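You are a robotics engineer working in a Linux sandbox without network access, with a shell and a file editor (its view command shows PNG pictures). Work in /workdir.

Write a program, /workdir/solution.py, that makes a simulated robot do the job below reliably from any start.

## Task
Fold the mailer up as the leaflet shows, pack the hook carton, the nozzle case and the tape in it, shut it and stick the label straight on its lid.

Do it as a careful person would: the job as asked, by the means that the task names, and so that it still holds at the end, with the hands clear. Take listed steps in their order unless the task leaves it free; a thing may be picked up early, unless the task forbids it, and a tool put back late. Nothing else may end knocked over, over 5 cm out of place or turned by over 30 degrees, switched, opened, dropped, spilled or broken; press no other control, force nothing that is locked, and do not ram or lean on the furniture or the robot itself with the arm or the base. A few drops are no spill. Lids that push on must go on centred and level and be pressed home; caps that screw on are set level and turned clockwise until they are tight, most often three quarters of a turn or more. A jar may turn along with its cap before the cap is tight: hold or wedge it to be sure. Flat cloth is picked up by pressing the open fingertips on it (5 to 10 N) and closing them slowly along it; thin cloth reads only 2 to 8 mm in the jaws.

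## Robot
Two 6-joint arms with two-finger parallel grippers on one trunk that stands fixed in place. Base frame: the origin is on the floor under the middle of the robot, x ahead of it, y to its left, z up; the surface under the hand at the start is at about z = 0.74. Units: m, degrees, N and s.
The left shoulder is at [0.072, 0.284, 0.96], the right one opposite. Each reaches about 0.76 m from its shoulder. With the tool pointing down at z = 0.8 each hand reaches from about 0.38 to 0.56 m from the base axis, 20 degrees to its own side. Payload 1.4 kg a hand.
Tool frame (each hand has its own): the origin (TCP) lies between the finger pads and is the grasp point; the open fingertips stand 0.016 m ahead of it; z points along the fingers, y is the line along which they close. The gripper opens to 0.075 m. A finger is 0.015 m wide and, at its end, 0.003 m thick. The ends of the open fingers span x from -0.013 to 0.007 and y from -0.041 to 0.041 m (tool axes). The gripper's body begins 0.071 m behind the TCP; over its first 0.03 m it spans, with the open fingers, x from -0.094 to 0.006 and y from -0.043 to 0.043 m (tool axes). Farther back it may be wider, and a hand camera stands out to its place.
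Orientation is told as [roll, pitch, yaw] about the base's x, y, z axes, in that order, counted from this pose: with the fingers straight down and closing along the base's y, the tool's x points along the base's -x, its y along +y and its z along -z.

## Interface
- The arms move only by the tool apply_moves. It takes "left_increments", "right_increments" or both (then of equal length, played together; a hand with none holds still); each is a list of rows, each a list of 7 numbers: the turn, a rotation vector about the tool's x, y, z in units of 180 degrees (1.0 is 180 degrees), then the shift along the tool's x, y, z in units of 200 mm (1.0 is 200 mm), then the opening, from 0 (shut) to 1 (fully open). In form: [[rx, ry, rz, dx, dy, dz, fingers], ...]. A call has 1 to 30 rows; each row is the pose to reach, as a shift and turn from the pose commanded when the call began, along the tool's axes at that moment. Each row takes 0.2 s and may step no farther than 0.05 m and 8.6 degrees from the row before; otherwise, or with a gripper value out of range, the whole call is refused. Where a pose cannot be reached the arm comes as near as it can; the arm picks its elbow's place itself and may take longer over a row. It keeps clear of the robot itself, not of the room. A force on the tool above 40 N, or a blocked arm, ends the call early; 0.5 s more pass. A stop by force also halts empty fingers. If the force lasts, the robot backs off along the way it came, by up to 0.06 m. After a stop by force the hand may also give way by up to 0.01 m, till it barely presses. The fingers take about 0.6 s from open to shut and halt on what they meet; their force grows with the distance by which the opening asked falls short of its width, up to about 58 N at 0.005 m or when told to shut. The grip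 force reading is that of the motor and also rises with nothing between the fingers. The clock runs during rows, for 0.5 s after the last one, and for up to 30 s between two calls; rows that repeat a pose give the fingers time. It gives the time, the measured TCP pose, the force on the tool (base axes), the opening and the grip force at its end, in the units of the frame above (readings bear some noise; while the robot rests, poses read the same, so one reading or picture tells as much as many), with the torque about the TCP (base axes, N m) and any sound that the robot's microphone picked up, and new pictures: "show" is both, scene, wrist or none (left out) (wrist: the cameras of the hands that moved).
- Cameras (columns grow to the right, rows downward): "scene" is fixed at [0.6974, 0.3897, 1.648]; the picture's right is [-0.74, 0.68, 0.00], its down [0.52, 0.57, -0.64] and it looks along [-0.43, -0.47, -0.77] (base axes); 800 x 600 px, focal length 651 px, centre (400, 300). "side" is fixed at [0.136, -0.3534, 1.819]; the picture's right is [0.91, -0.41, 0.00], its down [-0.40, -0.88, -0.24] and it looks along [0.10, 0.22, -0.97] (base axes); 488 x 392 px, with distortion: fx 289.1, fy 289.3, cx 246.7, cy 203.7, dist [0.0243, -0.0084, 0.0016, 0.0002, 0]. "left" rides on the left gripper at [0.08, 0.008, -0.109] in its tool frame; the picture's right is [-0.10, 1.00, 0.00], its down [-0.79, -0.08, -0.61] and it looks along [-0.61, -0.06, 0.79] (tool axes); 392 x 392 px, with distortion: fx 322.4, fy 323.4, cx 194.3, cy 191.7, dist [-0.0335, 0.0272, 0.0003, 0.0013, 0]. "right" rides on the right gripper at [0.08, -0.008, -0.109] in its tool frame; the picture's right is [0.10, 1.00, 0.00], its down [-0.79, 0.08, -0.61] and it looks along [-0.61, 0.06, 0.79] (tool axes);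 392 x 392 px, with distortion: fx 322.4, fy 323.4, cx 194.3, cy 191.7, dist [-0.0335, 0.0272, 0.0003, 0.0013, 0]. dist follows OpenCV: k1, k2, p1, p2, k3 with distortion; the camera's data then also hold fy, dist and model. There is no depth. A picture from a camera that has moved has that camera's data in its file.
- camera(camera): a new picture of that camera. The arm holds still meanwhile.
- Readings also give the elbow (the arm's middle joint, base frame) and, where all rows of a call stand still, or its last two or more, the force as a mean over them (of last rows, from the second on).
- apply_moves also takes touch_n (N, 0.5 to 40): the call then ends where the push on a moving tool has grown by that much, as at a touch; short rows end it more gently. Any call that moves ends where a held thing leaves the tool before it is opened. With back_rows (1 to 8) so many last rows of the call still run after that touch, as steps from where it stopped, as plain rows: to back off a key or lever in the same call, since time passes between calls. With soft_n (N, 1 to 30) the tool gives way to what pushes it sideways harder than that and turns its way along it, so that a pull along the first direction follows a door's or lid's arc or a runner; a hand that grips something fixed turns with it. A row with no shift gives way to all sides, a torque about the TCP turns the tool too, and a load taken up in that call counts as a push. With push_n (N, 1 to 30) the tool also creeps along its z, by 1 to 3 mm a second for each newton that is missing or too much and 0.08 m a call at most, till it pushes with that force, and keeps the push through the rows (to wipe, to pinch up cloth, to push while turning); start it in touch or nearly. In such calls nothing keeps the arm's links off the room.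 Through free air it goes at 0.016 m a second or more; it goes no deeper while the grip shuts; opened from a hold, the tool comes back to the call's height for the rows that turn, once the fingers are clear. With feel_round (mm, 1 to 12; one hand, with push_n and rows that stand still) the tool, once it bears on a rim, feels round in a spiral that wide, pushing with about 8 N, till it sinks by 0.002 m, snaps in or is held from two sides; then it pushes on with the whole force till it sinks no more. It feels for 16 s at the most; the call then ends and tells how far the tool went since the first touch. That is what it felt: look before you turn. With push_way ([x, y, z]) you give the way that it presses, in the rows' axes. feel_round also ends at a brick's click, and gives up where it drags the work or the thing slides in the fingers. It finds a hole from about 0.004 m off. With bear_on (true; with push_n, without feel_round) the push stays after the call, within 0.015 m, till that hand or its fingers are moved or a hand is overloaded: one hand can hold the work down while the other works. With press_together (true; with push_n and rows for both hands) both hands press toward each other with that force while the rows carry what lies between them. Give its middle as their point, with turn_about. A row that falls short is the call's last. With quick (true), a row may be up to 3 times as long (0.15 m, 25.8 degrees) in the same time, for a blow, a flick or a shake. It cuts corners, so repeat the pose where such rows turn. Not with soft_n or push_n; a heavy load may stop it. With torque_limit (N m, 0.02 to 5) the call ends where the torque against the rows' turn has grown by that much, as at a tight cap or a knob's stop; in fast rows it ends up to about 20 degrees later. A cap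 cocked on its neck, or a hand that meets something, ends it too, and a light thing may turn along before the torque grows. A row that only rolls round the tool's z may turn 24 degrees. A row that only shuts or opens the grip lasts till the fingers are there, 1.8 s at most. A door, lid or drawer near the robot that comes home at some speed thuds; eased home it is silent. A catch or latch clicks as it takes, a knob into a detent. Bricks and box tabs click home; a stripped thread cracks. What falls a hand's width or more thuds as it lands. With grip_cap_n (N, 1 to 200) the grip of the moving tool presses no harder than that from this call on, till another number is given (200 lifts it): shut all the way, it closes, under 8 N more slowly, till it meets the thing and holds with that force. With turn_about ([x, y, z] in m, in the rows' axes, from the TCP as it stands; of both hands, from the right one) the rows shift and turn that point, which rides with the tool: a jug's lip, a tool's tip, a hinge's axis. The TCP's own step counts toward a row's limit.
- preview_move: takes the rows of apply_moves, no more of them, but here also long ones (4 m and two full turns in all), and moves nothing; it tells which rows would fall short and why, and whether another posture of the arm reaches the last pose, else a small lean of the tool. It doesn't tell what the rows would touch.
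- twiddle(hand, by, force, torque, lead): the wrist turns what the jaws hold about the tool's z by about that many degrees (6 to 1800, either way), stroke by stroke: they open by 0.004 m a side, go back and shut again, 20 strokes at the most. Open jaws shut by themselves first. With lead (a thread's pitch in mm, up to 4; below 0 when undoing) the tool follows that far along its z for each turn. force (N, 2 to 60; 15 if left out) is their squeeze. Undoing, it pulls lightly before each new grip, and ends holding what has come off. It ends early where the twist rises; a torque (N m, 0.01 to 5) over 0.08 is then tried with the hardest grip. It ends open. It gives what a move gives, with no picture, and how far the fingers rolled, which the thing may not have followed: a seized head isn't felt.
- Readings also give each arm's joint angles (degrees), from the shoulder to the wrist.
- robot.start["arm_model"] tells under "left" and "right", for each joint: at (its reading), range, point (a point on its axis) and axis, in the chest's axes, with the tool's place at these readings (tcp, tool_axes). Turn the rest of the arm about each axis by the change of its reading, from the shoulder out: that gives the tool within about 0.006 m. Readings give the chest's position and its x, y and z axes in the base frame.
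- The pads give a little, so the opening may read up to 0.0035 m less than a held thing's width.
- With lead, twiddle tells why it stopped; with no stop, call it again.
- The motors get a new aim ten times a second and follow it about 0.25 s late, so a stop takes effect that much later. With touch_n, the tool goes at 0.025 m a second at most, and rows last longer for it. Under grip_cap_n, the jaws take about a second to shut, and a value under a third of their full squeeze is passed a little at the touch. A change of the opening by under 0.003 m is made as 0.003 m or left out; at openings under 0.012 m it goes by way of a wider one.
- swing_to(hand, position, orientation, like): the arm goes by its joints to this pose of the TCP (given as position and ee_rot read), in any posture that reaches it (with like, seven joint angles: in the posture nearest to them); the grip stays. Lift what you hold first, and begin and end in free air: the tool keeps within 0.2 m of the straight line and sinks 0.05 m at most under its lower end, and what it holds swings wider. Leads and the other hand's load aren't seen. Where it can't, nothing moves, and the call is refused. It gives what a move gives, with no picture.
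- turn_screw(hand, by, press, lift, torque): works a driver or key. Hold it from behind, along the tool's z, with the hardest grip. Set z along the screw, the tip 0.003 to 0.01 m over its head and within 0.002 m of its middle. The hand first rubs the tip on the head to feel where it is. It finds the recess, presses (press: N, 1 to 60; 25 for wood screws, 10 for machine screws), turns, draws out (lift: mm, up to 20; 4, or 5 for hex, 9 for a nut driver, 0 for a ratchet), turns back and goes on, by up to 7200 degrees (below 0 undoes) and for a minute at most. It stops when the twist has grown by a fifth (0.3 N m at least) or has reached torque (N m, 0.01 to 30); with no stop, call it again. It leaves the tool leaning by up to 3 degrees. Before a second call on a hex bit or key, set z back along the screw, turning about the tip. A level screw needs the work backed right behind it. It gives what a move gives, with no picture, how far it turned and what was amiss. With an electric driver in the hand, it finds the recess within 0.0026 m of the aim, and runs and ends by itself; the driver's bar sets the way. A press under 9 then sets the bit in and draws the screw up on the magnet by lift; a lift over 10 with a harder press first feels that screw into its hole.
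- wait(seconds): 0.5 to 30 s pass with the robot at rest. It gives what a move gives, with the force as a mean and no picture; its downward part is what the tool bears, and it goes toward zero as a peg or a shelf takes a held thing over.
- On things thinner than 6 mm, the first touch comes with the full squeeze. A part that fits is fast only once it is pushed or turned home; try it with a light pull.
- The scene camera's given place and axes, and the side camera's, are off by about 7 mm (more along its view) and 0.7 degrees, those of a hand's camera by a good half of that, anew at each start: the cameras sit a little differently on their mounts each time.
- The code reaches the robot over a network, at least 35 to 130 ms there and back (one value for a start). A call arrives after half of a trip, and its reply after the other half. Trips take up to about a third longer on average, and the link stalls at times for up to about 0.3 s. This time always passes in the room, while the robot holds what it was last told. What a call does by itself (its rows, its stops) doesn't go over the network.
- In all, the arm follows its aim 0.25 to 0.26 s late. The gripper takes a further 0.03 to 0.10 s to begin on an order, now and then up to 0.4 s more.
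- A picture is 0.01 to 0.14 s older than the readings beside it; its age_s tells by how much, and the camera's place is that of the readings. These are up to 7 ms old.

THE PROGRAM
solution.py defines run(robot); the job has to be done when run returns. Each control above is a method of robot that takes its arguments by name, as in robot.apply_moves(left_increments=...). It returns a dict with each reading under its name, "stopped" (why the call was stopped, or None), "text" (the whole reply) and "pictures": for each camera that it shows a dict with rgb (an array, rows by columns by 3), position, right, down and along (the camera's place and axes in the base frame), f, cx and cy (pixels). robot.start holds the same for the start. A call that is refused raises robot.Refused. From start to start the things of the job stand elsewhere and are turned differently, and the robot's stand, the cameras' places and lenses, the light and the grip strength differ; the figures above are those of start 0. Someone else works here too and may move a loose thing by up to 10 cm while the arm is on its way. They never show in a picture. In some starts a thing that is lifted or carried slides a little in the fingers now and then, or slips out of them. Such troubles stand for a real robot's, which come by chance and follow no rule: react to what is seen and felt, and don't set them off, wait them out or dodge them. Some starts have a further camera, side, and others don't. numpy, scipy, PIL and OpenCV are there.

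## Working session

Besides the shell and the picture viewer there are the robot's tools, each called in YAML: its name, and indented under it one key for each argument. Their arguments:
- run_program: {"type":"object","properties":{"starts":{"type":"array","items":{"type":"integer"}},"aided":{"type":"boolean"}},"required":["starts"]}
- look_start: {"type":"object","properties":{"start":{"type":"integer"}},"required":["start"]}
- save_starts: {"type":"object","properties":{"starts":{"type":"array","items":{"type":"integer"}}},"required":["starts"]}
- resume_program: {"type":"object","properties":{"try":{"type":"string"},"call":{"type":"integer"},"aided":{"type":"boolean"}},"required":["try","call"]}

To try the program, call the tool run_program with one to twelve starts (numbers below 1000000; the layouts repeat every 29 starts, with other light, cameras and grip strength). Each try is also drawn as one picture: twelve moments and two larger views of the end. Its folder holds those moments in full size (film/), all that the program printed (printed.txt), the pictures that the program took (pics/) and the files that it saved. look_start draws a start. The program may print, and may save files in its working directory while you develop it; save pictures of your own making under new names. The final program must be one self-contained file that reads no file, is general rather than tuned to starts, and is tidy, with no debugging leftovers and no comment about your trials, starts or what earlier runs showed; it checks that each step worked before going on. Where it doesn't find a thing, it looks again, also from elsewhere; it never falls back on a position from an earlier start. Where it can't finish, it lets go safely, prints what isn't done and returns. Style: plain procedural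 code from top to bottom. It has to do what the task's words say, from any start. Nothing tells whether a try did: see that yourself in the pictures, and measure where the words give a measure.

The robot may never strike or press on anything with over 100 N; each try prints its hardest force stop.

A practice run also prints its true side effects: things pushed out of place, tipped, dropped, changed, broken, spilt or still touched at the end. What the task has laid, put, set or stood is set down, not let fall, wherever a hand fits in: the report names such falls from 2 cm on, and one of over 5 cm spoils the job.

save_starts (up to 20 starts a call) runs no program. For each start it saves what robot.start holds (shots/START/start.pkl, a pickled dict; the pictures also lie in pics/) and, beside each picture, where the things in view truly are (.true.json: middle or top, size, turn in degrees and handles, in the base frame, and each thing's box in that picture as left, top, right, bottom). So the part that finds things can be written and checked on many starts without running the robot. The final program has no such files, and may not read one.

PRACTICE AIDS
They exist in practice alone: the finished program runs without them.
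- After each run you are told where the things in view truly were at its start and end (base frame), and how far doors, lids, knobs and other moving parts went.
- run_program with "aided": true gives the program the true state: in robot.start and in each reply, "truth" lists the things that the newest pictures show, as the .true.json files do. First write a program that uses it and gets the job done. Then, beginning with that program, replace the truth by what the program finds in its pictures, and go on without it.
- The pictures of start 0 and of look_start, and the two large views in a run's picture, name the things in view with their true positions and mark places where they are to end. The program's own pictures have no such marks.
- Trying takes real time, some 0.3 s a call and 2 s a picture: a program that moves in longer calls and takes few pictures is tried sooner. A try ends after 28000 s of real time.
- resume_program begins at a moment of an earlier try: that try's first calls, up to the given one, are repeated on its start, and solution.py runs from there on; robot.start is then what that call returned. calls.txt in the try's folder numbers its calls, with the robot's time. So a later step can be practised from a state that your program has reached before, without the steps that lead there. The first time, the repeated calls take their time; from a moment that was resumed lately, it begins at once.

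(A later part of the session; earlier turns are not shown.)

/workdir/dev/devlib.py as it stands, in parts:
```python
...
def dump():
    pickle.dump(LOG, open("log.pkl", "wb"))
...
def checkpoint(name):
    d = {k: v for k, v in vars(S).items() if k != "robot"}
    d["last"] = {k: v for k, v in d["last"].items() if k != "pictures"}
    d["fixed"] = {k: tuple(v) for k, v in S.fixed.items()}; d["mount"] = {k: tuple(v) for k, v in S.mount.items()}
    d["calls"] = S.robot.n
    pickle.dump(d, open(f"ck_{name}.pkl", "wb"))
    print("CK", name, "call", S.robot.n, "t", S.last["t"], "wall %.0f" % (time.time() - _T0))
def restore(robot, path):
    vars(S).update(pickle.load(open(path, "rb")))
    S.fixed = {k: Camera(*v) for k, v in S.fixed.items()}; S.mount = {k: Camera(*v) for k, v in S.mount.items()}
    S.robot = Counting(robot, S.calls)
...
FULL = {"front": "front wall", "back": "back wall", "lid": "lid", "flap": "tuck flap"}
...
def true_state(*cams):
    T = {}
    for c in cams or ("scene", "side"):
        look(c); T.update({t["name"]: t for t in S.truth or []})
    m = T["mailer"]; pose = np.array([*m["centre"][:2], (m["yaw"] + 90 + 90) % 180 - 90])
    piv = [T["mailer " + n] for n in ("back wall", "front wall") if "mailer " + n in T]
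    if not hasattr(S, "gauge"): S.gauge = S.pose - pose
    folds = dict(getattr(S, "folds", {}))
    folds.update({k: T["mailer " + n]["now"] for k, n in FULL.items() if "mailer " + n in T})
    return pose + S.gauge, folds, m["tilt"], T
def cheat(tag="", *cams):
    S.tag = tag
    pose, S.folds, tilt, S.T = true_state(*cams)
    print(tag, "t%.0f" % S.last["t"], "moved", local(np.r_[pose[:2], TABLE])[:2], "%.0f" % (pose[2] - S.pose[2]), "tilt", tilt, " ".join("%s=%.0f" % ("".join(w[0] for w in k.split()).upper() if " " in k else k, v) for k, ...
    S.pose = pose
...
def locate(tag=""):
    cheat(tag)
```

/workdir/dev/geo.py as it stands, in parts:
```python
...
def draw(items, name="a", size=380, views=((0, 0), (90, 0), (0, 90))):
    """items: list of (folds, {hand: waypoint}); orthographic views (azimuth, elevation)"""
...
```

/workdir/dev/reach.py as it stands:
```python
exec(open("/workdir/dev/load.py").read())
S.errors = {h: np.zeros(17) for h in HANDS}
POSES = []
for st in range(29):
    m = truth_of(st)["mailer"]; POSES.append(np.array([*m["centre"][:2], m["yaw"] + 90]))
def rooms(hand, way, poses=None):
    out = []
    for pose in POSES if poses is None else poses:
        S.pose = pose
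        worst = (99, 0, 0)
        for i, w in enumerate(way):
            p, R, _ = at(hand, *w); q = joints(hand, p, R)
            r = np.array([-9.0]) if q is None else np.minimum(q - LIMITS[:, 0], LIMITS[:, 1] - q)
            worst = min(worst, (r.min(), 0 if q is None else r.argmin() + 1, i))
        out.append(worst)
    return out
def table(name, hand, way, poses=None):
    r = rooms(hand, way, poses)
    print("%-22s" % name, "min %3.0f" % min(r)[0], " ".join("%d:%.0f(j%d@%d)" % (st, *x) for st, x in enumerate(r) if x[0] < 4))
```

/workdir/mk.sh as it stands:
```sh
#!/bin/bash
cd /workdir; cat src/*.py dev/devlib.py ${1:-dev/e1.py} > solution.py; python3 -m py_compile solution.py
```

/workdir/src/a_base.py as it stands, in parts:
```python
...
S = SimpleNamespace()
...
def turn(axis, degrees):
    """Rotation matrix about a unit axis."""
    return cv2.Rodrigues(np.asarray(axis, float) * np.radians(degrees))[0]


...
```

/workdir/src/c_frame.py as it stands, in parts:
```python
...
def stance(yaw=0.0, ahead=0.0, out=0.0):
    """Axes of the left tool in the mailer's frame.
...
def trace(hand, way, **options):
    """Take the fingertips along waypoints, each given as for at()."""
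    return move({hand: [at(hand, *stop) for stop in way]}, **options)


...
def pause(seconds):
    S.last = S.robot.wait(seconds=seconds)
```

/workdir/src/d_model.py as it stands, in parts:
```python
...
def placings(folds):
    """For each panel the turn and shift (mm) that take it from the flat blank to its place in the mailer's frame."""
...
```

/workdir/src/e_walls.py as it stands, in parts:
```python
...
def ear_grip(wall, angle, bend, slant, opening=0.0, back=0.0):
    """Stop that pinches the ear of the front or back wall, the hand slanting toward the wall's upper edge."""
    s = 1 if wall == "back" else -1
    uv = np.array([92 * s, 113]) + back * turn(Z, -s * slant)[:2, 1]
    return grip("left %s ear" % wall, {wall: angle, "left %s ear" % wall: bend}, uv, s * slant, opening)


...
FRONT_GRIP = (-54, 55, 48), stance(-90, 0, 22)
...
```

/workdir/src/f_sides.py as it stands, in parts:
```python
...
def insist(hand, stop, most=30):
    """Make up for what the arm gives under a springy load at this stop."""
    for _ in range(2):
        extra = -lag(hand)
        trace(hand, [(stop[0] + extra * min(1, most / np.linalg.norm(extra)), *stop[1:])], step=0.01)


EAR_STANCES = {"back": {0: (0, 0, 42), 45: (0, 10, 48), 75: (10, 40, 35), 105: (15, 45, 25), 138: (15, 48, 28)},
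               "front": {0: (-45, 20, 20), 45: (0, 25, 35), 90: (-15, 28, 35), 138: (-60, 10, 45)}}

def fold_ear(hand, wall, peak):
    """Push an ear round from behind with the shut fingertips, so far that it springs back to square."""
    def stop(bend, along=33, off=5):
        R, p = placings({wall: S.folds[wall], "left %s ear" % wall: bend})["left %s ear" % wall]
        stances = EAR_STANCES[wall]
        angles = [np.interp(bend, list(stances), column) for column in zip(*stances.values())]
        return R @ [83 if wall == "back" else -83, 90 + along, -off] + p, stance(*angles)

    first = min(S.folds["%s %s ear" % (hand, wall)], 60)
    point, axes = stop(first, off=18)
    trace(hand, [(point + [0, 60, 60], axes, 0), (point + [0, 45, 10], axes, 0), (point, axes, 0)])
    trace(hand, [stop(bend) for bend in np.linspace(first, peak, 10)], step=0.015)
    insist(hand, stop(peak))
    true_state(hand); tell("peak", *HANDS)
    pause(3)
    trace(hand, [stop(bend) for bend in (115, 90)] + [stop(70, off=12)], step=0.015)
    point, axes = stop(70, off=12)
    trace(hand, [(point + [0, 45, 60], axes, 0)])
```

resume_program:
  try: "048_start28"
  call: 95
  aided: true

```text
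start 28: the program ran to its end; ended at 167 s after 28 calls; force stops 0; side effects: order box front is still touched; order box right back ear is still touched; picture: runs/050_start28/film.png
truly, at the start (base frame, m): mailer middle [0.33, 0.002, 0.741], turned -86.0 degrees; hook carton middle [0.574, -0.285, 0.752], turned -83.0 degrees; mailer inside top [0.334, 0.002, 0.743], turned -86.0 degrees; nozzle case middle [0.494, -0.289, 0.752], turned -93.0 degrees; tape middle [0.414, -0.293, 0.752], turned 93.0 degrees; label middle [0.349, 0.374, 0.815], turned -88.0 degrees; mailer left outer wall middle [0.321, 0.127, 0.741], turned to -0.0 degrees (shut 90.0, open 0.0); mailer left wall top middle [0.319, 0.163, 0.741], turned to 0.0 degrees (shut 90.0, open 0.0); mailer left back ear middle [0.407, 0.121, 0.741], turned to 0.0 degrees (shut 90.0, open 0.0); mailer left front ear middle [0.237, 0.109, 0.741], turned to -0.0 degrees (shut 90.0, open 0.0); mailer left inner wall middle [0.316, 0.198, 0.741], turned to 0.0 degrees (shut 90.0, open 0.0); mailer back wall middle [0.416, 0.007, 0.741], turned to -0.0 degrees (shut 90.0, open 0.0); mailer front wall middle [0.244, -0.004, 0.741], turned to 0.0 degrees (shut 90.0, open 0.0); mailer left lid wing middle [0.494, 0.119, 0.741], turned to 0.0 degrees (shut 90.0, open 0.0); mailer lid middle [0.501, 0.013, 0.741], turned to -0.0 degrees (shut 90.0, open 0.0); mailer right outer wall middle [0.338, -0.124, 0.741], turned to -0.0 degrees (shut 90.0, open 0.0)
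truly, at the end (base frame, m): mailer middle [0.391, 0.045, 0.742], turned -83.0 degrees; hook carton middle [0.574, -0.285, 0.752], turned -83.0 degrees; mailer inside top [0.395, 0.045, 0.743], turned -83.0 degrees; nozzle case middle [0.494, -0.289, 0.752], turned -93.0 degrees; tape middle [0.414, -0.293, 0.752], turned 93.0 degrees; label middle [0.349, 0.374, 0.815], turned -88.0 degrees; mailer right back ear middle [0.446, -0.028, 0.778], turned to 118.7 degrees (shut 90.0, open 0.0); mailer left front ear middle [0.324, 0.152, 0.773], turned to 1.1 degrees (shut 90.0, open 0.0); mailer right outer wall middle [0.406, -0.08, 0.742], turned to 0.5 degrees (shut 90.0, open 0.0); mailer front wall middle [0.337, 0.039, 0.774], turned to 90.2 degrees (shut 90.0, open 0.0); mailer right front ear middle [0.355, -0.074, 0.773], turned to 10.2 degrees (shut 90.0, open 0.0); mailer right wall top middle [0.41, -0.116, 0.742], turned to -0.2 degrees (shut 90.0, open 0.0); mailer back wall middle [0.457, 0.053, 0.772], turned to 67.7 degrees (shut 90.0, open 0.0); mailer left outer wall middle [0.376, 0.17, 0.742], turned to 0.7 degrees (shut 90.0, open 0.0); mailer right lid wing middle [0.508, -0.047, 0.847], turned to -16.3 degrees (shut 90.0, open 0.0); mailer right inner wall middle [0.414, -0.151, 0.742], turned to -0.1 degrees (shut 90.0, open 0.0)
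truly, parts that move: mailer left outer wall turns from 90 (shut) to 0 (open) degrees: -0 at the start, -0 to 0.7 on the way, 0.7 at the end; mailer left wall top turns from 90 (shut) to 0 (open) degrees: 0 at the start, 0 to 1.1 on the way, 1.1 at the end; mailer left back ear turns from 90 (shut) to 0 (open) degrees: 0 at the start, 0 to 0.6 on the way, 0.6 at the end; mailer left front ear turns from 90 (shut) to 0 (open) degrees: -0 at the start, -0 to 1.2 on the way, 1.1 at the end; mailer left inner wall turns from 90 (shut) to 0 (open) degrees: 0 at the start, 0 to 0.2 on the way, 0.2 at the end; mailer back wall turns from 90 (shut) to 0 (open) degrees: -0 at the start, -0 to 86 on the way, 67.7 at the end; mailer front wall turns from 90 (shut) to 0 (open) degrees: 0 at the start, 0 to 90.2 on the way, 90.2 at the end; mailer left lid wing turns from 90 (shut) to 0 (open) degrees: 0 at the start, 0 to 0.1 on the way, 0.1 at the end
CK a call 97 t 149.0 wall 5
0 {'back': 79, 'lid': -1, 'flap': 0, 'right back ear': 3, 'right wing': -16} [-0.5  0.7  0.8] [-7.6, -0.8, -0.8]
1 {'back': 79, 'lid': -1, 'flap': 0, 'right back ear': 3, 'right wing': -16} [-0.9  1.6  1.2] [-6.0, -0.3, 2.0]
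2 {'back': 79, 'lid': -1, 'flap': 0, 'right back ear': 3, 'right wing': -16} [-0.1  0.7  0.9] [-2.4, 0.2, 0.2]
3 {'back': 79, 'lid': -1, 'flap': 0, 'right back ear': 8, 'right wing': -16} [-0.4  0.2  0.1] [7.3, 1.9, -2.1]
4 {'back': 79, 'lid': -1, 'flap': 0, 'right back ear': 16, 'right wing': -16} [ 0.7  0.1 -0.3] [5.6, -0.8, -2.5]
5 {'back': 79, 'lid': -1, 'flap': 0, 'right back ear': 24, 'right wing': -16} [ 2.4  0.5 -1.5] [5.0, 1.0, 0.0]
6 {'back': 79, 'lid': -1, 'flap': 0, 'right back ear': 31, 'right wing': -16} [ 4.3  2.3 -0.7] [5.3, -0.7, -2.7]
7 {'back': 79, 'lid': -1, 'flap': 0, 'right back ear': 43, 'right wing': -16} [ 3.7  3.7 -1.1] [4.9, -1.1, -2.7]
8 {'back': 79, 'lid': -1, 'flap': 0, 'right back ear': 59, 'right wing': -16} [ 2.   4.7 -1.2] [3.2, -0.7, -1.8]
9 {'back': 86, 'lid': -1, 'flap': 0, 'right back ear': 76, 'right wing': -16} [ 0.2  4.5 -0.7] [3.8, 0.0, -3.2]
10 {'back': 85, 'lid': -1, 'flap': 0, 'right back ear': 93, 'right wing': -16} [-0.8  4.2 -0.8] [1.2, -1.3, -0.2]
11 {'back': 82, 'lid': -1, 'flap': 0, 'right back ear': 107, 'right wing': -16} [-0.3  4.6  0. ] [-2.2, -1.6, 2.7]
12 {'back': 68, 'lid': -1, 'flap': 0, 'right back ear': 119, 'right wing': -16} [ 0.4  4.2 -1.2] [0.3, -2.1, 3.8]
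```

```bash
cd /workdir && cat > dev/e1.py <<'EOF'
def run(robot):
    restore(robot, "/workdir/runs/050_start28/ck_a.pkl")
    def see(tag):
        f = true_state("scene")[1]; print(tag, "t%.0f" % S.last["t"], {k: round(a, 1) for k, a in f.items() if k in ("back", "lid")})
    def be(a, op): return ear_grip("back", a, 8, 30, op)
    trace("right", [((60, 200, 130), stance(0, 0, 30), 30), ear_grip("back", 79, 8, 30, 30, 55), be(79, 30)]); see("in")
    now = 79
    for a in (86, 95, 72, 64, 50, 90, 110, 60):
        trace("right", [be(now, 0)], rest=3); trace("right", [be(x, 0) for x in np.linspace(now, a, 4)], step=0.01); see("held %d" % a)
        trace("right", [be(a, 40)], rest=3); 
        now = true_state("scene")[1]["back"]; trace("right", [be(now, 40)]); now = true_state("scene")[1]["back"]; trace("right", [be(now, 40)]); see("free")
    pause(20); see("later")
EOF
./mk.sh
```

```text
(no output)
```

resume_program:
  try: "050_start28"
  call: 97
  aided: true

```text
start 28: the program ran to its end; ended at 232 s after 76 calls; force stops 0; side effects: order box front is still touched; order box right back ear is still touched; picture: runs/051_start28/film.png
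truly, at the start (base frame, m): mailer middle [0.33, 0.002, 0.741], turned -86.0 degrees; hook carton middle [0.574, -0.285, 0.752], turned -83.0 degrees; mailer inside top [0.334, 0.002, 0.743], turned -86.0 degrees; nozzle case middle [0.494, -0.289, 0.752], turned -93.0 degrees; tape middle [0.414, -0.293, 0.752], turned 93.0 degrees; label middle [0.349, 0.374, 0.815], turned -88.0 degrees; mailer left outer wall middle [0.321, 0.127, 0.741], turned to -0.0 degrees (shut 90.0, open 0.0); mailer left wall top middle [0.319, 0.163, 0.741], turned to 0.0 degrees (shut 90.0, open 0.0); mailer left back ear middle [0.407, 0.121, 0.741], turned to 0.0 degrees (shut 90.0, open 0.0); mailer left front ear middle [0.237, 0.109, 0.741], turned to -0.0 degrees (shut 90.0, open 0.0); mailer left inner wall middle [0.316, 0.198, 0.741], turned to 0.0 degrees (shut 90.0, open 0.0); mailer back wall middle [0.416, 0.007, 0.741], turned to -0.0 degrees (shut 90.0, open 0.0); mailer front wall middle [0.244, -0.004, 0.741], turned to 0.0 degrees (shut 90.0, open 0.0); mailer left lid wing middle [0.494, 0.119, 0.741], turned to 0.0 degrees (shut 90.0, open 0.0); mailer lid middle [0.501, 0.013, 0.741], turned to -0.0 degrees (shut 90.0, open 0.0); mailer right outer wall middle [0.338, -0.124, 0.741], turned to -0.0 degrees (shut 90.0, open 0.0)
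truly, at the end (base frame, m): mailer middle [0.393, 0.044, 0.742], turned -83.0 degrees; hook carton middle [0.574, -0.285, 0.752], turned -83.0 degrees; mailer inside top [0.397, 0.045, 0.743], turned -83.0 degrees; nozzle case middle [0.494, -0.289, 0.752], turned -93.0 degrees; tape middle [0.414, -0.293, 0.752], turned 93.0 degrees; label middle [0.349, 0.374, 0.815], turned -88.0 degrees; mailer right back ear middle [0.473, -0.06, 0.77], turned to 3.1 degrees (shut 90.0, open 0.0); mailer left front ear middle [0.325, 0.15, 0.773], turned to 1.1 degrees (shut 90.0, open 0.0); mailer front wall middle [0.339, 0.037, 0.774], turned to 90.2 degrees (shut 90.0, open 0.0); mailer right outer wall middle [0.409, -0.08, 0.742], turned to 0.0 degrees (shut 90.0, open 0.0); mailer right wall top middle [0.414, -0.116, 0.742], turned to 1.0 degrees (shut 90.0, open 0.0); mailer right lid wing middle [0.517, -0.045, 0.844], turned to -16.4 degrees (shut 90.0, open 0.0); mailer right inner wall middle [0.418, -0.151, 0.742], turned to -0.0 degrees (shut 90.0, open 0.0); mailer left outer wall middle [0.376, 0.169, 0.742], turned to 0.5 degrees (shut 90.0, open 0.0); mailer right front ear middle [0.358, -0.074, 0.773], turned to 10.2 degrees (shut 90.0, open 0.0); mailer left wall top middle [0.372, 0.205, 0.742], turned to 1.1 degrees (shut 90.0, open 0.0)
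truly, parts that move: mailer left outer wall turns from 90 (shut) to 0 (open) degrees: -0 at the start, -0 to 0.7 on the way, 0.5 at the end; mailer left wall top turns from 90 (shut) to 0 (open) degrees: 0 at the start, 0 to 1.1 on the way, 1.1 at the end; mailer left back ear turns from 90 (shut) to 0 (open) degrees: 0 at the start, 0 to 0.6 on the way, 0.6 at the end; mailer left front ear turns from 90 (shut) to 0 (open) degrees: -0 at the start, -0 to 1.2 on the way, 1.1 at the end; mailer left inner wall turns from 90 (shut) to 0 (open) degrees: 0 at the start, 0 to 0.2 on the way, 0.2 at the end; mailer back wall turns from 90 (shut) to 0 (open) degrees: -0 at the start, -0 to 78.8 on the way, 78.8 at the end; mailer front wall turns from 90 (shut) to 0 (open) degrees: 0 at the start, 0 to 91 on the way, 90.2 at the end; mailer left lid wing turns from 90 (shut) to 0 (open) degrees: 0 at the start, 0 to 0.1 on the way, 0.1 at the end
in t154 {'back': 78.8, 'lid': -1.1}
held 86 t157 {'back': 78.8, 'lid': -1.1}
free t161 {'back': 78.8, 'lid': -1.1}
held 95 t164 {'back': 78.8, 'lid': -1.1}
free t168 {'back': 78.8, 'lid': -1.1}
held 72 t171 {'back': 78.8, 'lid': -1.1}
free t175 {'back': 78.8, 'lid': -1.1}
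held 64 t178 {'back': 78.8, 'lid': -1.1}
free t182 {'back': 78.8, 'lid': -1.1}
ROOM right [33, 32, 29, -1]
held 50 t185 {'back': 78.8, 'lid': -1.1}
ROOM right [-1]
free t189 {'back': 78.8, 'lid': -1.1}
held 90 t192 {'back': 78.8, 'lid': -1.1}
free t196 {'back': 78.8, 'lid': -1.1}
held 110 t200 {'back': 78.8, 'lid': -1.1}
free t204 {'back': 78.8, 'lid': -1.1}
held 60 t207 {'back': 78.8, 'lid': -1.1}
free t211 {'back': 78.8, 'lid': -1.1}
later t232 {'back': 78.8, 'lid': -1.1}
```

```bash
cd /workdir && python3 - <<'EOF'
s = open("dev/devlib.py").read()
s = s.replace('''    return pose + S.gauge, folds, m["tilt"], T''', '''    S.fresh = {k for k, n in FULL.items() if "mailer " + n in T}
    if "back" not in S.fresh:
        for n, lid in (("lid", 0), ("left lid wing", 0.45), ("right lid wing", 0.45), ("tuck flap", 0.62)):
            if "mailer " + n in T and (not lid or abs(folds.get("lid", 0)) < 5):
                d = turn(Z, -pose[2]) @ (np.array(T["mailer " + n]["pivot"]) - [*pose[:2], 0.7415])
                folds["back"] = np.degrees(np.arctan2(d[2], d[0] - 0.054)) - lid * folds.get("lid", 0); S.fresh.add("back"); break
    return pose + S.gauge, folds, m["tilt"], T''')
s = s.replace('''"%s=%.0f" % ("".join(w[0] for w in k.split()).upper() if " " in k else k, v) for k, v in S.folds.items() if abs(v) > 1)''', '''"%s=%.0f%s" % ("".join(w[0] for w in k.split()).upper() if " " in k else k, v, "" if k in S.fresh else "?") for k, v in S.folds.items() if abs(v) > 2)''')
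open("dev/devlib.py", "w").write(s)
s = open("dev/e1.py").read()
s = s.replace('{k: round(a, 1) for k, a in f.items() if k in ("back", "lid")}', '{k: round(float(a), 1) for k, a in f.items() if k in ("back", "lid") and k in S.fresh}').replace("(86, 95, 72, 64, 50, 90, 110, 60)", "(86, 95, 72, 62, 90, 110, 62)")
s = s.replace('''now = true_state("scene")[1]["back"]; trace("right", [be(now, 40)]); now = true_state("scene")[1]["back"]; trace("right", [be(now, 40)]); see("free")''', '''S.folds = true_state("scene")[1]; now = S.folds["back"]; trace("right", [be(now, 50)]); see("free")''')
open("dev/e1.py", "w").write(s)
EOF
./mk.sh
```

```text
(no output)
```

resume_program:
  try: "050_start28"
  call: 97
  aided: true

```text
start 28: the program ran to its end; ended at 220 s after 53 calls; force stops 0; side effects: order box front is still touched; picture: runs/052_start28/film.png
truly, at the start (base frame, m): mailer middle [0.33, 0.002, 0.741], turned -86.0 degrees; hook carton middle [0.574, -0.285, 0.752], turned -83.0 degrees; mailer inside top [0.334, 0.002, 0.743], turned -86.0 degrees; nozzle case middle [0.494, -0.289, 0.752], turned -93.0 degrees; tape middle [0.414, -0.293, 0.752], turned 93.0 degrees; label middle [0.349, 0.374, 0.815], turned -88.0 degrees; mailer left outer wall middle [0.321, 0.127, 0.741], turned to -0.0 degrees (shut 90.0, open 0.0); mailer left wall top middle [0.319, 0.163, 0.741], turned to 0.0 degrees (shut 90.0, open 0.0); mailer left back ear middle [0.407, 0.121, 0.741], turned to 0.0 degrees (shut 90.0, open 0.0); mailer left front ear middle [0.237, 0.109, 0.741], turned to -0.0 degrees (shut 90.0, open 0.0); mailer left inner wall middle [0.316, 0.198, 0.741], turned to 0.0 degrees (shut 90.0, open 0.0); mailer back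 wall middle [0.416, 0.007, 0.741], turned to -0.0 degrees (shut 90.0, open 0.0); mailer front wall middle [0.244, -0.004, 0.741], turned to 0.0 degrees (shut 90.0, open 0.0); mailer left lid wing middle [0.494, 0.119, 0.741], turned to 0.0 degrees (shut 90.0, open 0.0); mailer lid middle [0.501, 0.013, 0.741], turned to -0.0 degrees (shut 90.0, open 0.0); mailer right outer wall middle [0.338, -0.124, 0.741], turned to -0.0 degrees (shut 90.0, open 0.0)
truly, at the end (base frame, m): mailer middle [0.395, 0.043, 0.742], turned -82.0 degrees; hook carton middle [0.574, -0.285, 0.752], turned -83.0 degrees; mailer inside top [0.399, 0.043, 0.743], turned -82.0 degrees; nozzle case middle [0.494, -0.289, 0.752], turned -93.0 degrees; tape middle [0.414, -0.293, 0.752], turned 93.0 degrees; label middle [0.349, 0.374, 0.815], turned -88.0 degrees; mailer right back ear middle [0.477, -0.061, 0.77], turned to 2.8 degrees (shut 90.0, open 0.0); mailer left front ear middle [0.326, 0.148, 0.773], turned to 1.1 degrees (shut 90.0, open 0.0); mailer front wall middle [0.341, 0.035, 0.774], turned to 89.4 degrees (shut 90.0, open 0.0); mailer right outer wall middle [0.413, -0.082, 0.742], turned to 0.0 degrees (shut 90.0, open 0.0); mailer right lid wing middle [0.512, -0.048, 0.848], turned to 2.2 degrees (shut 90.0, open 0.0); mailer right wall top middle [0.418, -0.118, 0.742], turned to 0.8 degrees (shut 90.0, open 0.0); mailer left outer wall middle [0.378, 0.168, 0.742], turned to 0.6 degrees (shut 90.0, open 0.0); mailer right inner wall middle [0.423, -0.152, 0.742], turned to -0.1 degrees (shut 90.0, open 0.0); mailer right front ear middle [0.361, -0.077, 0.773], turned to 10.2 degrees (shut 90.0, open 0.0); mailer left wall top middle [0.373, 0.203, 0.742], turned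 to 1.1 degrees (shut 90.0, open 0.0)
truly, parts that move: mailer left outer wall turns from 90 (shut) to 0 (open) degrees: -0 at the start, -0 to 0.7 on the way, 0.6 at the end; mailer left wall top turns from 90 (shut) to 0 (open) degrees: 0 at the start, 0 to 1.1 on the way, 1.1 at the end; mailer left back ear turns from 90 (shut) to 0 (open) degrees: 0 at the start, 0 to 0.6 on the way, 0.6 at the end; mailer left front ear turns from 90 (shut) to 0 (open) degrees: -0 at the start, -0 to 1.2 on the way, 1.1 at the end; mailer left inner wall turns from 90 (shut) to 0 (open) degrees: 0 at the start, 0 to 0.2 on the way, 0.2 at the end; mailer back wall turns from 90 (shut) to 0 (open) degrees: -0 at the start, -0 to 78.8 on the way, 78.8 at the end; mailer front wall turns from 90 (shut) to 0 (open) degrees: 0 at the start, 0 to 90.8 on the way, 89.4 at the end; mailer left lid wing turns from 90 (shut) to 0 (open) degrees: 0 at the start, 0 to 0.1 on the way, 0.1 at the end
in t154 {'back': 79.7}
held 86 t157 {'back': 85.8}
free t160 {'back': 82.3}
held 95 t164 {'back': 95.8}
free t166 {'back': 83.8}
held 72 t169 {'back': 73.7}
free t172 {'back': 73.1}
held 62 t176 {'back': 64.1}
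free t179 {'back': 63.9}
held 90 t183 {'back': 91.3}
free t185 {'back': 83.8}
held 110 t189 {'back': 105.4}
free t192 {'back': 103.9}
held 62 t196 {'back': 65.1}
free t199 {'back': 65.1}
later t220 {'back': 65.1}
```

```bash
cd /workdir && python3 - <<'EOF'
s = open("src/f_sides.py").read()
a = s.index("def fold_ear")
s = s[:a] + '''def fold_ear(hand, wall, peak=146):
    """Push an ear round from behind with the shut fingertips, so far that it springs back to square.

    They slide toward the ear's end meanwhile, so that their friction keeps the wall drawn upright.
    """
    def stop(bend, along, off=5):
        R, p = placings({wall: 90 if wall == "front" else 85, "left %s ear" % wall: bend})["left %s ear" % wall]
        stances = EAR_STANCES[wall]
        angles = [np.interp(bend, list(stances), column) for column in zip(*stances.values())]
        return R @ [83 if wall == "back" else -83, 90 + along, -off] + p, stance(*angles), 0

    first = min(S.folds["%s %s ear" % (hand, wall)], 60)
    point, axes, _ = stop(first, 30, off=22)
    trace(hand, [(point + [0, 60, 60], axes), (point + [0, 45, 10], axes), (point, axes)])
    way = [stop(bend, np.interp(bend, [0, 70, peak], [30, 26, 40])) for bend in np.linspace(first, peak, 10)]
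    trace(hand, way, step=0.015)
    insist(hand, way[-1])
    locate("peak")
    pause(3)
    trace(hand, [stop(125, 43), stop(105, 48), stop(90, 52), stop(70, 45, off=14)], step=0.015)
    point, axes, _ = stop(70, 45, off=14)
    trace(hand, [(point + [0, 45, 60], axes)])
'''
open("src/f_sides.py", "w").write(s)
EOF
cat > dev/e1.py <<'EOF'
def run(robot):
    restore(robot, "/workdir/runs/050_start28/ck_a.pkl")
    trace("right", [((60, 200, 130), stance(0, 0, 30), 0)])
    fold_ear("right", "back"); locate("back ear")
    fold_ear("right", "front"); locate("front ear"); checkpoint("a")
    dump()
EOF
./mk.sh; cat > dev/p1.py <<'EOF'
exec(open("/workdir/dev/geo.py").read())
S.pose = np.array([0.39, 0, 0])
base = {"back": 84, "front": 90, "left back ear": 80, "left front ear": 80}
items = []
for A, B, C in ((30, 15, 15), (70, 45, 45), (90, 70, 70), (90, 90, 90)):
    items.append((dict(base, **{"left outer": A, "left top": B, "left inner": C}), {"right": (*FRONT_GRIP, 3)}))
draw(items, size=380, views=((0, 0),))
EOF
python3 dev/p1.py
```

```text
(no output)
```

resume_program:
  try: "050_start28"
  call: 97
  aided: true

```text
start 28: the program ran to its end; ended at 181 s after 23 calls; force stops 0; side effects: order box front is still touched; picture: runs/053_start28/film.png
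truly, at the start (base frame, m): mailer middle [0.33, 0.002, 0.741], turned -86.0 degrees; hook carton middle [0.574, -0.285, 0.752], turned -83.0 degrees; mailer inside top [0.334, 0.002, 0.743], turned -86.0 degrees; nozzle case middle [0.494, -0.289, 0.752], turned -93.0 degrees; tape middle [0.414, -0.293, 0.752], turned 93.0 degrees; label middle [0.349, 0.374, 0.815], turned -88.0 degrees; mailer left outer wall middle [0.321, 0.127, 0.741], turned to -0.0 degrees (shut 90.0, open 0.0); mailer left wall top middle [0.319, 0.163, 0.741], turned to 0.0 degrees (shut 90.0, open 0.0); mailer left back ear middle [0.407, 0.121, 0.741], turned to 0.0 degrees (shut 90.0, open 0.0); mailer left front ear middle [0.237, 0.109, 0.741], turned to -0.0 degrees (shut 90.0, open 0.0); mailer left inner wall middle [0.316, 0.198, 0.741], turned to 0.0 degrees (shut 90.0, open 0.0); mailer back wall middle [0.416, 0.007, 0.741], turned to -0.0 degrees (shut 90.0, open 0.0); mailer front wall middle [0.244, -0.004, 0.741], turned to 0.0 degrees (shut 90.0, open 0.0); mailer left lid wing middle [0.494, 0.119, 0.741], turned to 0.0 degrees (shut 90.0, open 0.0); mailer lid middle [0.501, 0.013, 0.741], turned to -0.0 degrees (shut 90.0, open 0.0); mailer right outer wall middle [0.338, -0.124, 0.741], turned to -0.0 degrees (shut 90.0, open 0.0)
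truly, at the end (base frame, m): mailer middle [0.391, 0.045, 0.742], turned -83.0 degrees; hook carton middle [0.574, -0.285, 0.752], turned -83.0 degrees; mailer inside top [0.395, 0.045, 0.743], turned -83.0 degrees; nozzle case middle [0.494, -0.289, 0.752], turned -93.0 degrees; tape middle [0.414, -0.293, 0.752], turned 93.0 degrees; label middle [0.349, 0.374, 0.815], turned -88.0 degrees; mailer left front ear middle [0.324, 0.151, 0.773], turned to 1.1 degrees (shut 90.0, open 0.0); mailer front wall middle [0.337, 0.038, 0.774], turned to 90.2 degrees (shut 90.0, open 0.0); mailer left outer wall middle [0.376, 0.17, 0.742], turned to 0.7 degrees (shut 90.0, open 0.0); mailer right wall top middle [0.41, -0.116, 0.742], turned to -0.2 degrees (shut 90.0, open 0.0); mailer right inner wall middle [0.414, -0.151, 0.742], turned to -0.1 degrees (shut 90.0, open 0.0); mailer right front ear middle [0.372, -0.052, 0.773], turned to 80.0 degrees (shut 90.0, open 0.0); mailer right outer wall middle [0.406, -0.08, 0.742], turned to 0.5 degrees (shut 90.0, open 0.0); mailer right back ear middle [0.445, -0.044, 0.779], turned to 77.8 degrees (shut 90.0, open 0.0); mailer left wall top middle [0.372, 0.206, 0.742], turned to 1.1 degrees (shut 90.0, open 0.0); mailer left back ear middle [0.442, 0.166, 0.771], turned to 0.6 degrees (shut 90.0, open 0.0)
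truly, parts that move: mailer left outer wall turns from 90 (shut) to 0 (open) degrees: -0 at the start, -0 to 0.7 on the way, 0.7 at the end; mailer left wall top turns from 90 (shut) to 0 (open) degrees: 0 at the start, 0 to 1.1 on the way, 1.1 at the end; mailer left back ear turns from 90 (shut) to 0 (open) degrees: 0 at the start, 0 to 0.6 on the way, 0.6 at the end; mailer left front ear turns from 90 (shut) to 0 (open) degrees: -0 at the start, -0 to 1.2 on the way, 1.1 at the end; mailer left inner wall turns from 90 (shut) to 0 (open) degrees: 0 at the start, 0 to 0.2 on the way, 0.2 at the end; mailer back wall turns from 90 (shut) to 0 (open) degrees: -0 at the start, -0 to 78.8 on the way, 68.8 at the end; mailer front wall turns from 90 (shut) to 0 (open) degrees: 0 at the start, 0 to 90.2 on the way, 90.2 at the end; mailer left lid wing turns from 90 (shut) to 0 (open) degrees: 0 at the start, 0 to 0.1 on the way, 0.1 at the end
peak t158 moved [0. 0.] 0 tilt 0 RFE=10 back=69 RBE=135 RW=-16 front=90
back ear t165 moved [0. 0.] 0 tilt 0 RFE=10 back=69 RBE=78 RW=-16 front=90
peak t174 moved [0. 0.] 0 tilt 0 RFE=139 back=69 RBE=78 RW=-16? front=90
front ear t181 moved [0. 0.] 0 tilt 0 RFE=80 back=69? RBE=78 RW=-16? front=90
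CK a call 120 t 181.1 wall 107
```

```bash
cd /workdir && ls && cat mk.sh && wc -l src/*.py dev/*.py && cat src/a_base.py
```

```text
__pycache__
dev
mk.sh
pics
runs
shots
solution.py
src
start0
v
#!/bin/bash
cd /workdir; cat src/*.py dev/devlib.py ${1:-dev/e1.py} > solution.py; python3 -m py_compile solution.py
  201 src/a_base.py
  260 src/b_cam.py
   72 src/c_frame.py
   47 src/d_model.py
   72 src/e_walls.py
   46 src/f_sides.py
   41 dev/cal0.py
   45 dev/cal1.py
  102 dev/devlib.py
    6 dev/e1.py
   19 dev/e2.py
   27 dev/e_back.py
   20 dev/e_back2.py
   32 dev/e_front.py
   73 dev/fit0.py
   93 dev/geo.py
   21 dev/kin.py
    5 dev/lay.py
   89 dev/lib0.py
   10 dev/load.py
   16 dev/maps.py
    7 dev/p1.py
   21 dev/p2.py
   10 dev/r1.py
   19 dev/reach.py
   22 dev/refine.py
   21 dev/show.py
   13 dev/t1.py
   30 dev/tips.py
   27 dev/vis0.py
 1467 total
"""Fold a roll-end mailer, pack three things in it, shut it and label it.

Lengths are in metres unless a name or comment says mm; angles are in degrees.
The mailer's frame has its origin on the table under the middle of the base panel,
u toward the lid, v to the left and z up.
"""
from collections import namedtuple
from types import SimpleNamespace

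import cv2
import numpy as np
from scipy.ndimage import map_coordinates
from scipy.optimize import least_squares
from scipy.spatial.transform import Rotation

HANDS = ("left", "right")
SIGN = {"left": 1, "right": -1}
OTHER = {"left": "right", "right": "left"}
TABLE = 0.74
JAW = 0.075
STIFFNESS = 2.7  # of an arm against an upward push, N per mm
X, Y, Z = np.eye(3)
DOWN = np.diag([-1.0, 1.0, -1.0])
TIP = np.array([0.0, 0.0, 0.016])
LIMITS = np.array([[-148, 173], [-88, 118], [25, 175], [-88, 88], [2, 178], [-118, 118]], float)
UPPER_ARM, FOREARM, WRIST_LINK = 0.264, (0.245, 0.06), 0.074
WRIST = np.array([-0.044, 0.0, -0.1663])

S = SimpleNamespace()


class Failed(Exception):
    """A step that did not work and cannot be made good."""


# ---------------------------------------------------------------- geometry

def turn(axis, degrees):
    """Rotation matrix about a unit axis."""
    return cv2.Rodrigues(np.asarray(axis, float) * np.radians(degrees))[0]


def turn_of(R):
    """Rotation vector of a matrix, in degrees."""
    return Rotation.from_matrix(R).as_rotvec(degrees=True)


def unit(v):
    return np.asarray(v, float) / np.linalg.norm(v)


def from_angles(angles):
    return Rotation.from_euler("xyz", angles, degrees=True).as_matrix() @ DOWN


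# ---------------------------------------------------------------- arms

def joints(hand, p, R):
    """Joint angles for a tool pose, or None beyond the arm's length."""
    s = SIGN[hand]
    wrist = p + R @ WRIST - [0.06, 0.3 * s, 0.96]
    heading = np.arctan2(wrist[1], wrist[0])
    out = np.array([np.cos(heading), np.sin(heading), 0.0])
    across = np.array([-out[1], out[0], 0.0])
    pitch = np.arctan2(R[:, 2] @ out, R[2, 2]) % (2 * np.pi)
    link = np.sin(pitch) * out + np.cos(pitch) * Z
    hinge = np.cos(pitch) * -out + np.sin(pitch) * Z
    end = wrist - WRIST_LINK * link
    r, h, fore = end @ out - 0.02, end[2], np.hypot(*FOREARM)
    cosine = (r * r + h * h - UPPER_ARM ** 2 - fore ** 2) / (2 * UPPER_ARM * fore)
    if abs(cosine) > 1:
        return None
    bend = np.arccos(cosine)
    shoulder = np.arctan2(r, h) - np.arctan2(fore * np.sin(bend), UPPER_ARM + fore * np.cos(bend))
    elbow = bend + np.arctan2(FOREARM[1], FOREARM[0])
    lean = np.pi / 2 + s * np.arcsin(np.clip(R[:, 2] @ across, -1, 1))
    roll = s * np.arctan2(-R[:, 1] @ hinge, -R[:, 0] @ hinge)
    return np.degrees([-s * heading, shoulder, elbow, pitch - shoulder - elbow, lean, roll])


def tool_pose(hand, q):
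    s = SIGN[hand]
    R = turn(Z, -s * q[0])
    p = np.array([0.06, 0.3 * s, 0.96]) + 0.02 * R[:, 0]
    R = R @ turn(Y, q[1])
    p = p + UPPER_ARM * R[:, 2]
    R = R @ turn(Y, q[2])
    p = p + R @ [-FOREARM[1], 0, FOREARM[0]]
    R = R @ turn(Y, q[3])
    p = p + WRIST_LINK * R[:, 2]
    R = R @ turn(X, -s * (q[4] - 90)) @ turn(Z, -s * q[5])
    return p - R @ WRIST, R


def room(hand, p, R):
    """Degrees left to the nearest joint limit at this pose."""
    q = joints(hand, p, R)
    return -90.0 if q is None else min((q - LIMITS[:, 0]).min(), (LIMITS[:, 1] - q).min())


def true_pose(hand, p, R, errors=None):
    """Where the tool really is when the motors read this pose.

    The errors are six joint offsets, a shift of the arm's foot (mm) and the sag of two joints.
    """
    e = S.errors[hand] if errors is None else errors
    q = joints(hand, p, R)
    if q is None:
        return p, R
    q = q + e[:6]
    q[2] += e[9] * np.sin(np.radians(q[1] + q[2]))
    q[3] += e[10] * np.sin(np.radians(q[1] + q[2] + q[3]))
    p, R = tool_pose(hand, q)
    return p + e[6:9] / 1000, R


def read_pose(hand, p, R):
    """The pose to command so that the tool really gets to this one."""
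    aim_p, aim_R = p, R
    for _ in range(3):
        got_p, got_R = true_pose(hand, aim_p, aim_R)
        aim_p, aim_R = aim_p + p - got_p, R @ got_R.T @ aim_R
    return aim_p, Rotation.from_matrix(aim_R).as_matrix()


def reading(hand):
    return np.array(S.last[hand + "_position"]), from_angles(S.last[hand + "_ee_rot"])


def where(hand):
    """The true pose of the TCP now."""
    return true_pose(hand, *reading(hand))


def aim(hand):
    """The true pose that the hand was last sent to."""
    return true_pose(hand, *S.command[hand])


def rows_between(ways, step, swing):
    """Cut each hand's list of (place, axes, opening) into equally many short rows."""
    rows = {hand: [] for hand in ways}
    now = {hand: aim(hand) for hand in ways}
    for index in range(max(len(way) for way in ways.values())):
        goal = {hand: way[min(index, len(way) - 1)] for hand, way in ways.items()}
        shift = {hand: goal[hand][0] - now[hand][0] for hand in ways}
        spin = {hand: turn_of(goal[hand][1] @ now[hand][1].T) for hand in ways}
        count = max(max(np.linalg.norm(shift[h]) / step, np.linalg.norm(spin[h]) / swing) for h in ways)
        count = max(1, int(np.ceil(count - 0.01)))
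        for hand in ways:
            for part in np.arange(1, count + 1) / count:
                pose = now[hand][0] + part * shift[hand], turn(spin[hand], part) @ now[hand][1]
                rows[hand].append((*read_pose(hand, *pose), goal[hand][2]))
            now[hand] = goal[hand][:2]
    return rows


def move(ways, step=0.035, swing=7.5, rest=0, **options):
    """Take one or both hands through their waypoints; False if they stopped or fell short."""
    rows = rows_between(ways, step, swing)
    for hand in rows:
        rows[hand] += rows[hand][-1:] * rest
    for first in range(0, len(next(iter(rows.values()))), 30):
        increments = {}
        for hand in rows:
            p0, R0 = S.command[hand]
            increments[hand + "_increments"] = [
                [*(turn_of(R0.T @ R) / 180), *(R0.T @ (p - p0) / 0.2), float(np.clip(opening / JAW, 0, 1))]
                for p, R, opening in rows[hand][first:first + 30]]
        S.last = S.robot.apply_moves(**increments, **options)
        fell_short = False
        for hand in rows:
            p, R, S.opening[hand] = rows[hand][first:first + 30][-1]
            short = hand + " hand out of reach" in S.last["text"]
            S.command[hand] = reading(hand) if S.last["stopped"] or short else (p, R)
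            fell_short |= short
        if S.last["stopped"] or fell_short:
            return False
    return True


def go(hand, p, R, opening=None, **options):
    return move({hand: [(p, R, S.opening[hand] if opening is None else opening)]}, **options)


def park_pose(hand):
    return np.array([0.29, 0.38 * SIGN[hand], 0.97]), DOWN, S.opening[hand]


def begin(robot):
    S.robot, S.last = robot, robot.start
    S.command = {hand: reading(hand) for hand in HANDS}
    S.opening = {hand: S.last[hand + "_opening"] for hand in HANDS}
    S.errors = {hand: np.zeros(17) for hand in HANDS}
    S.fixed = {name: camera_of(picture) for name, picture in robot.start["pictures"].items() if name not in HANDS}
    S.mount = {}
    for hand in HANDS:
        camera, (p, R) = camera_of(robot.start["pictures"][hand]), reading(hand)
        S.mount[hand] = camera._replace(p=R.T @ (camera.p - p), R=R.T @ camera.R)
```

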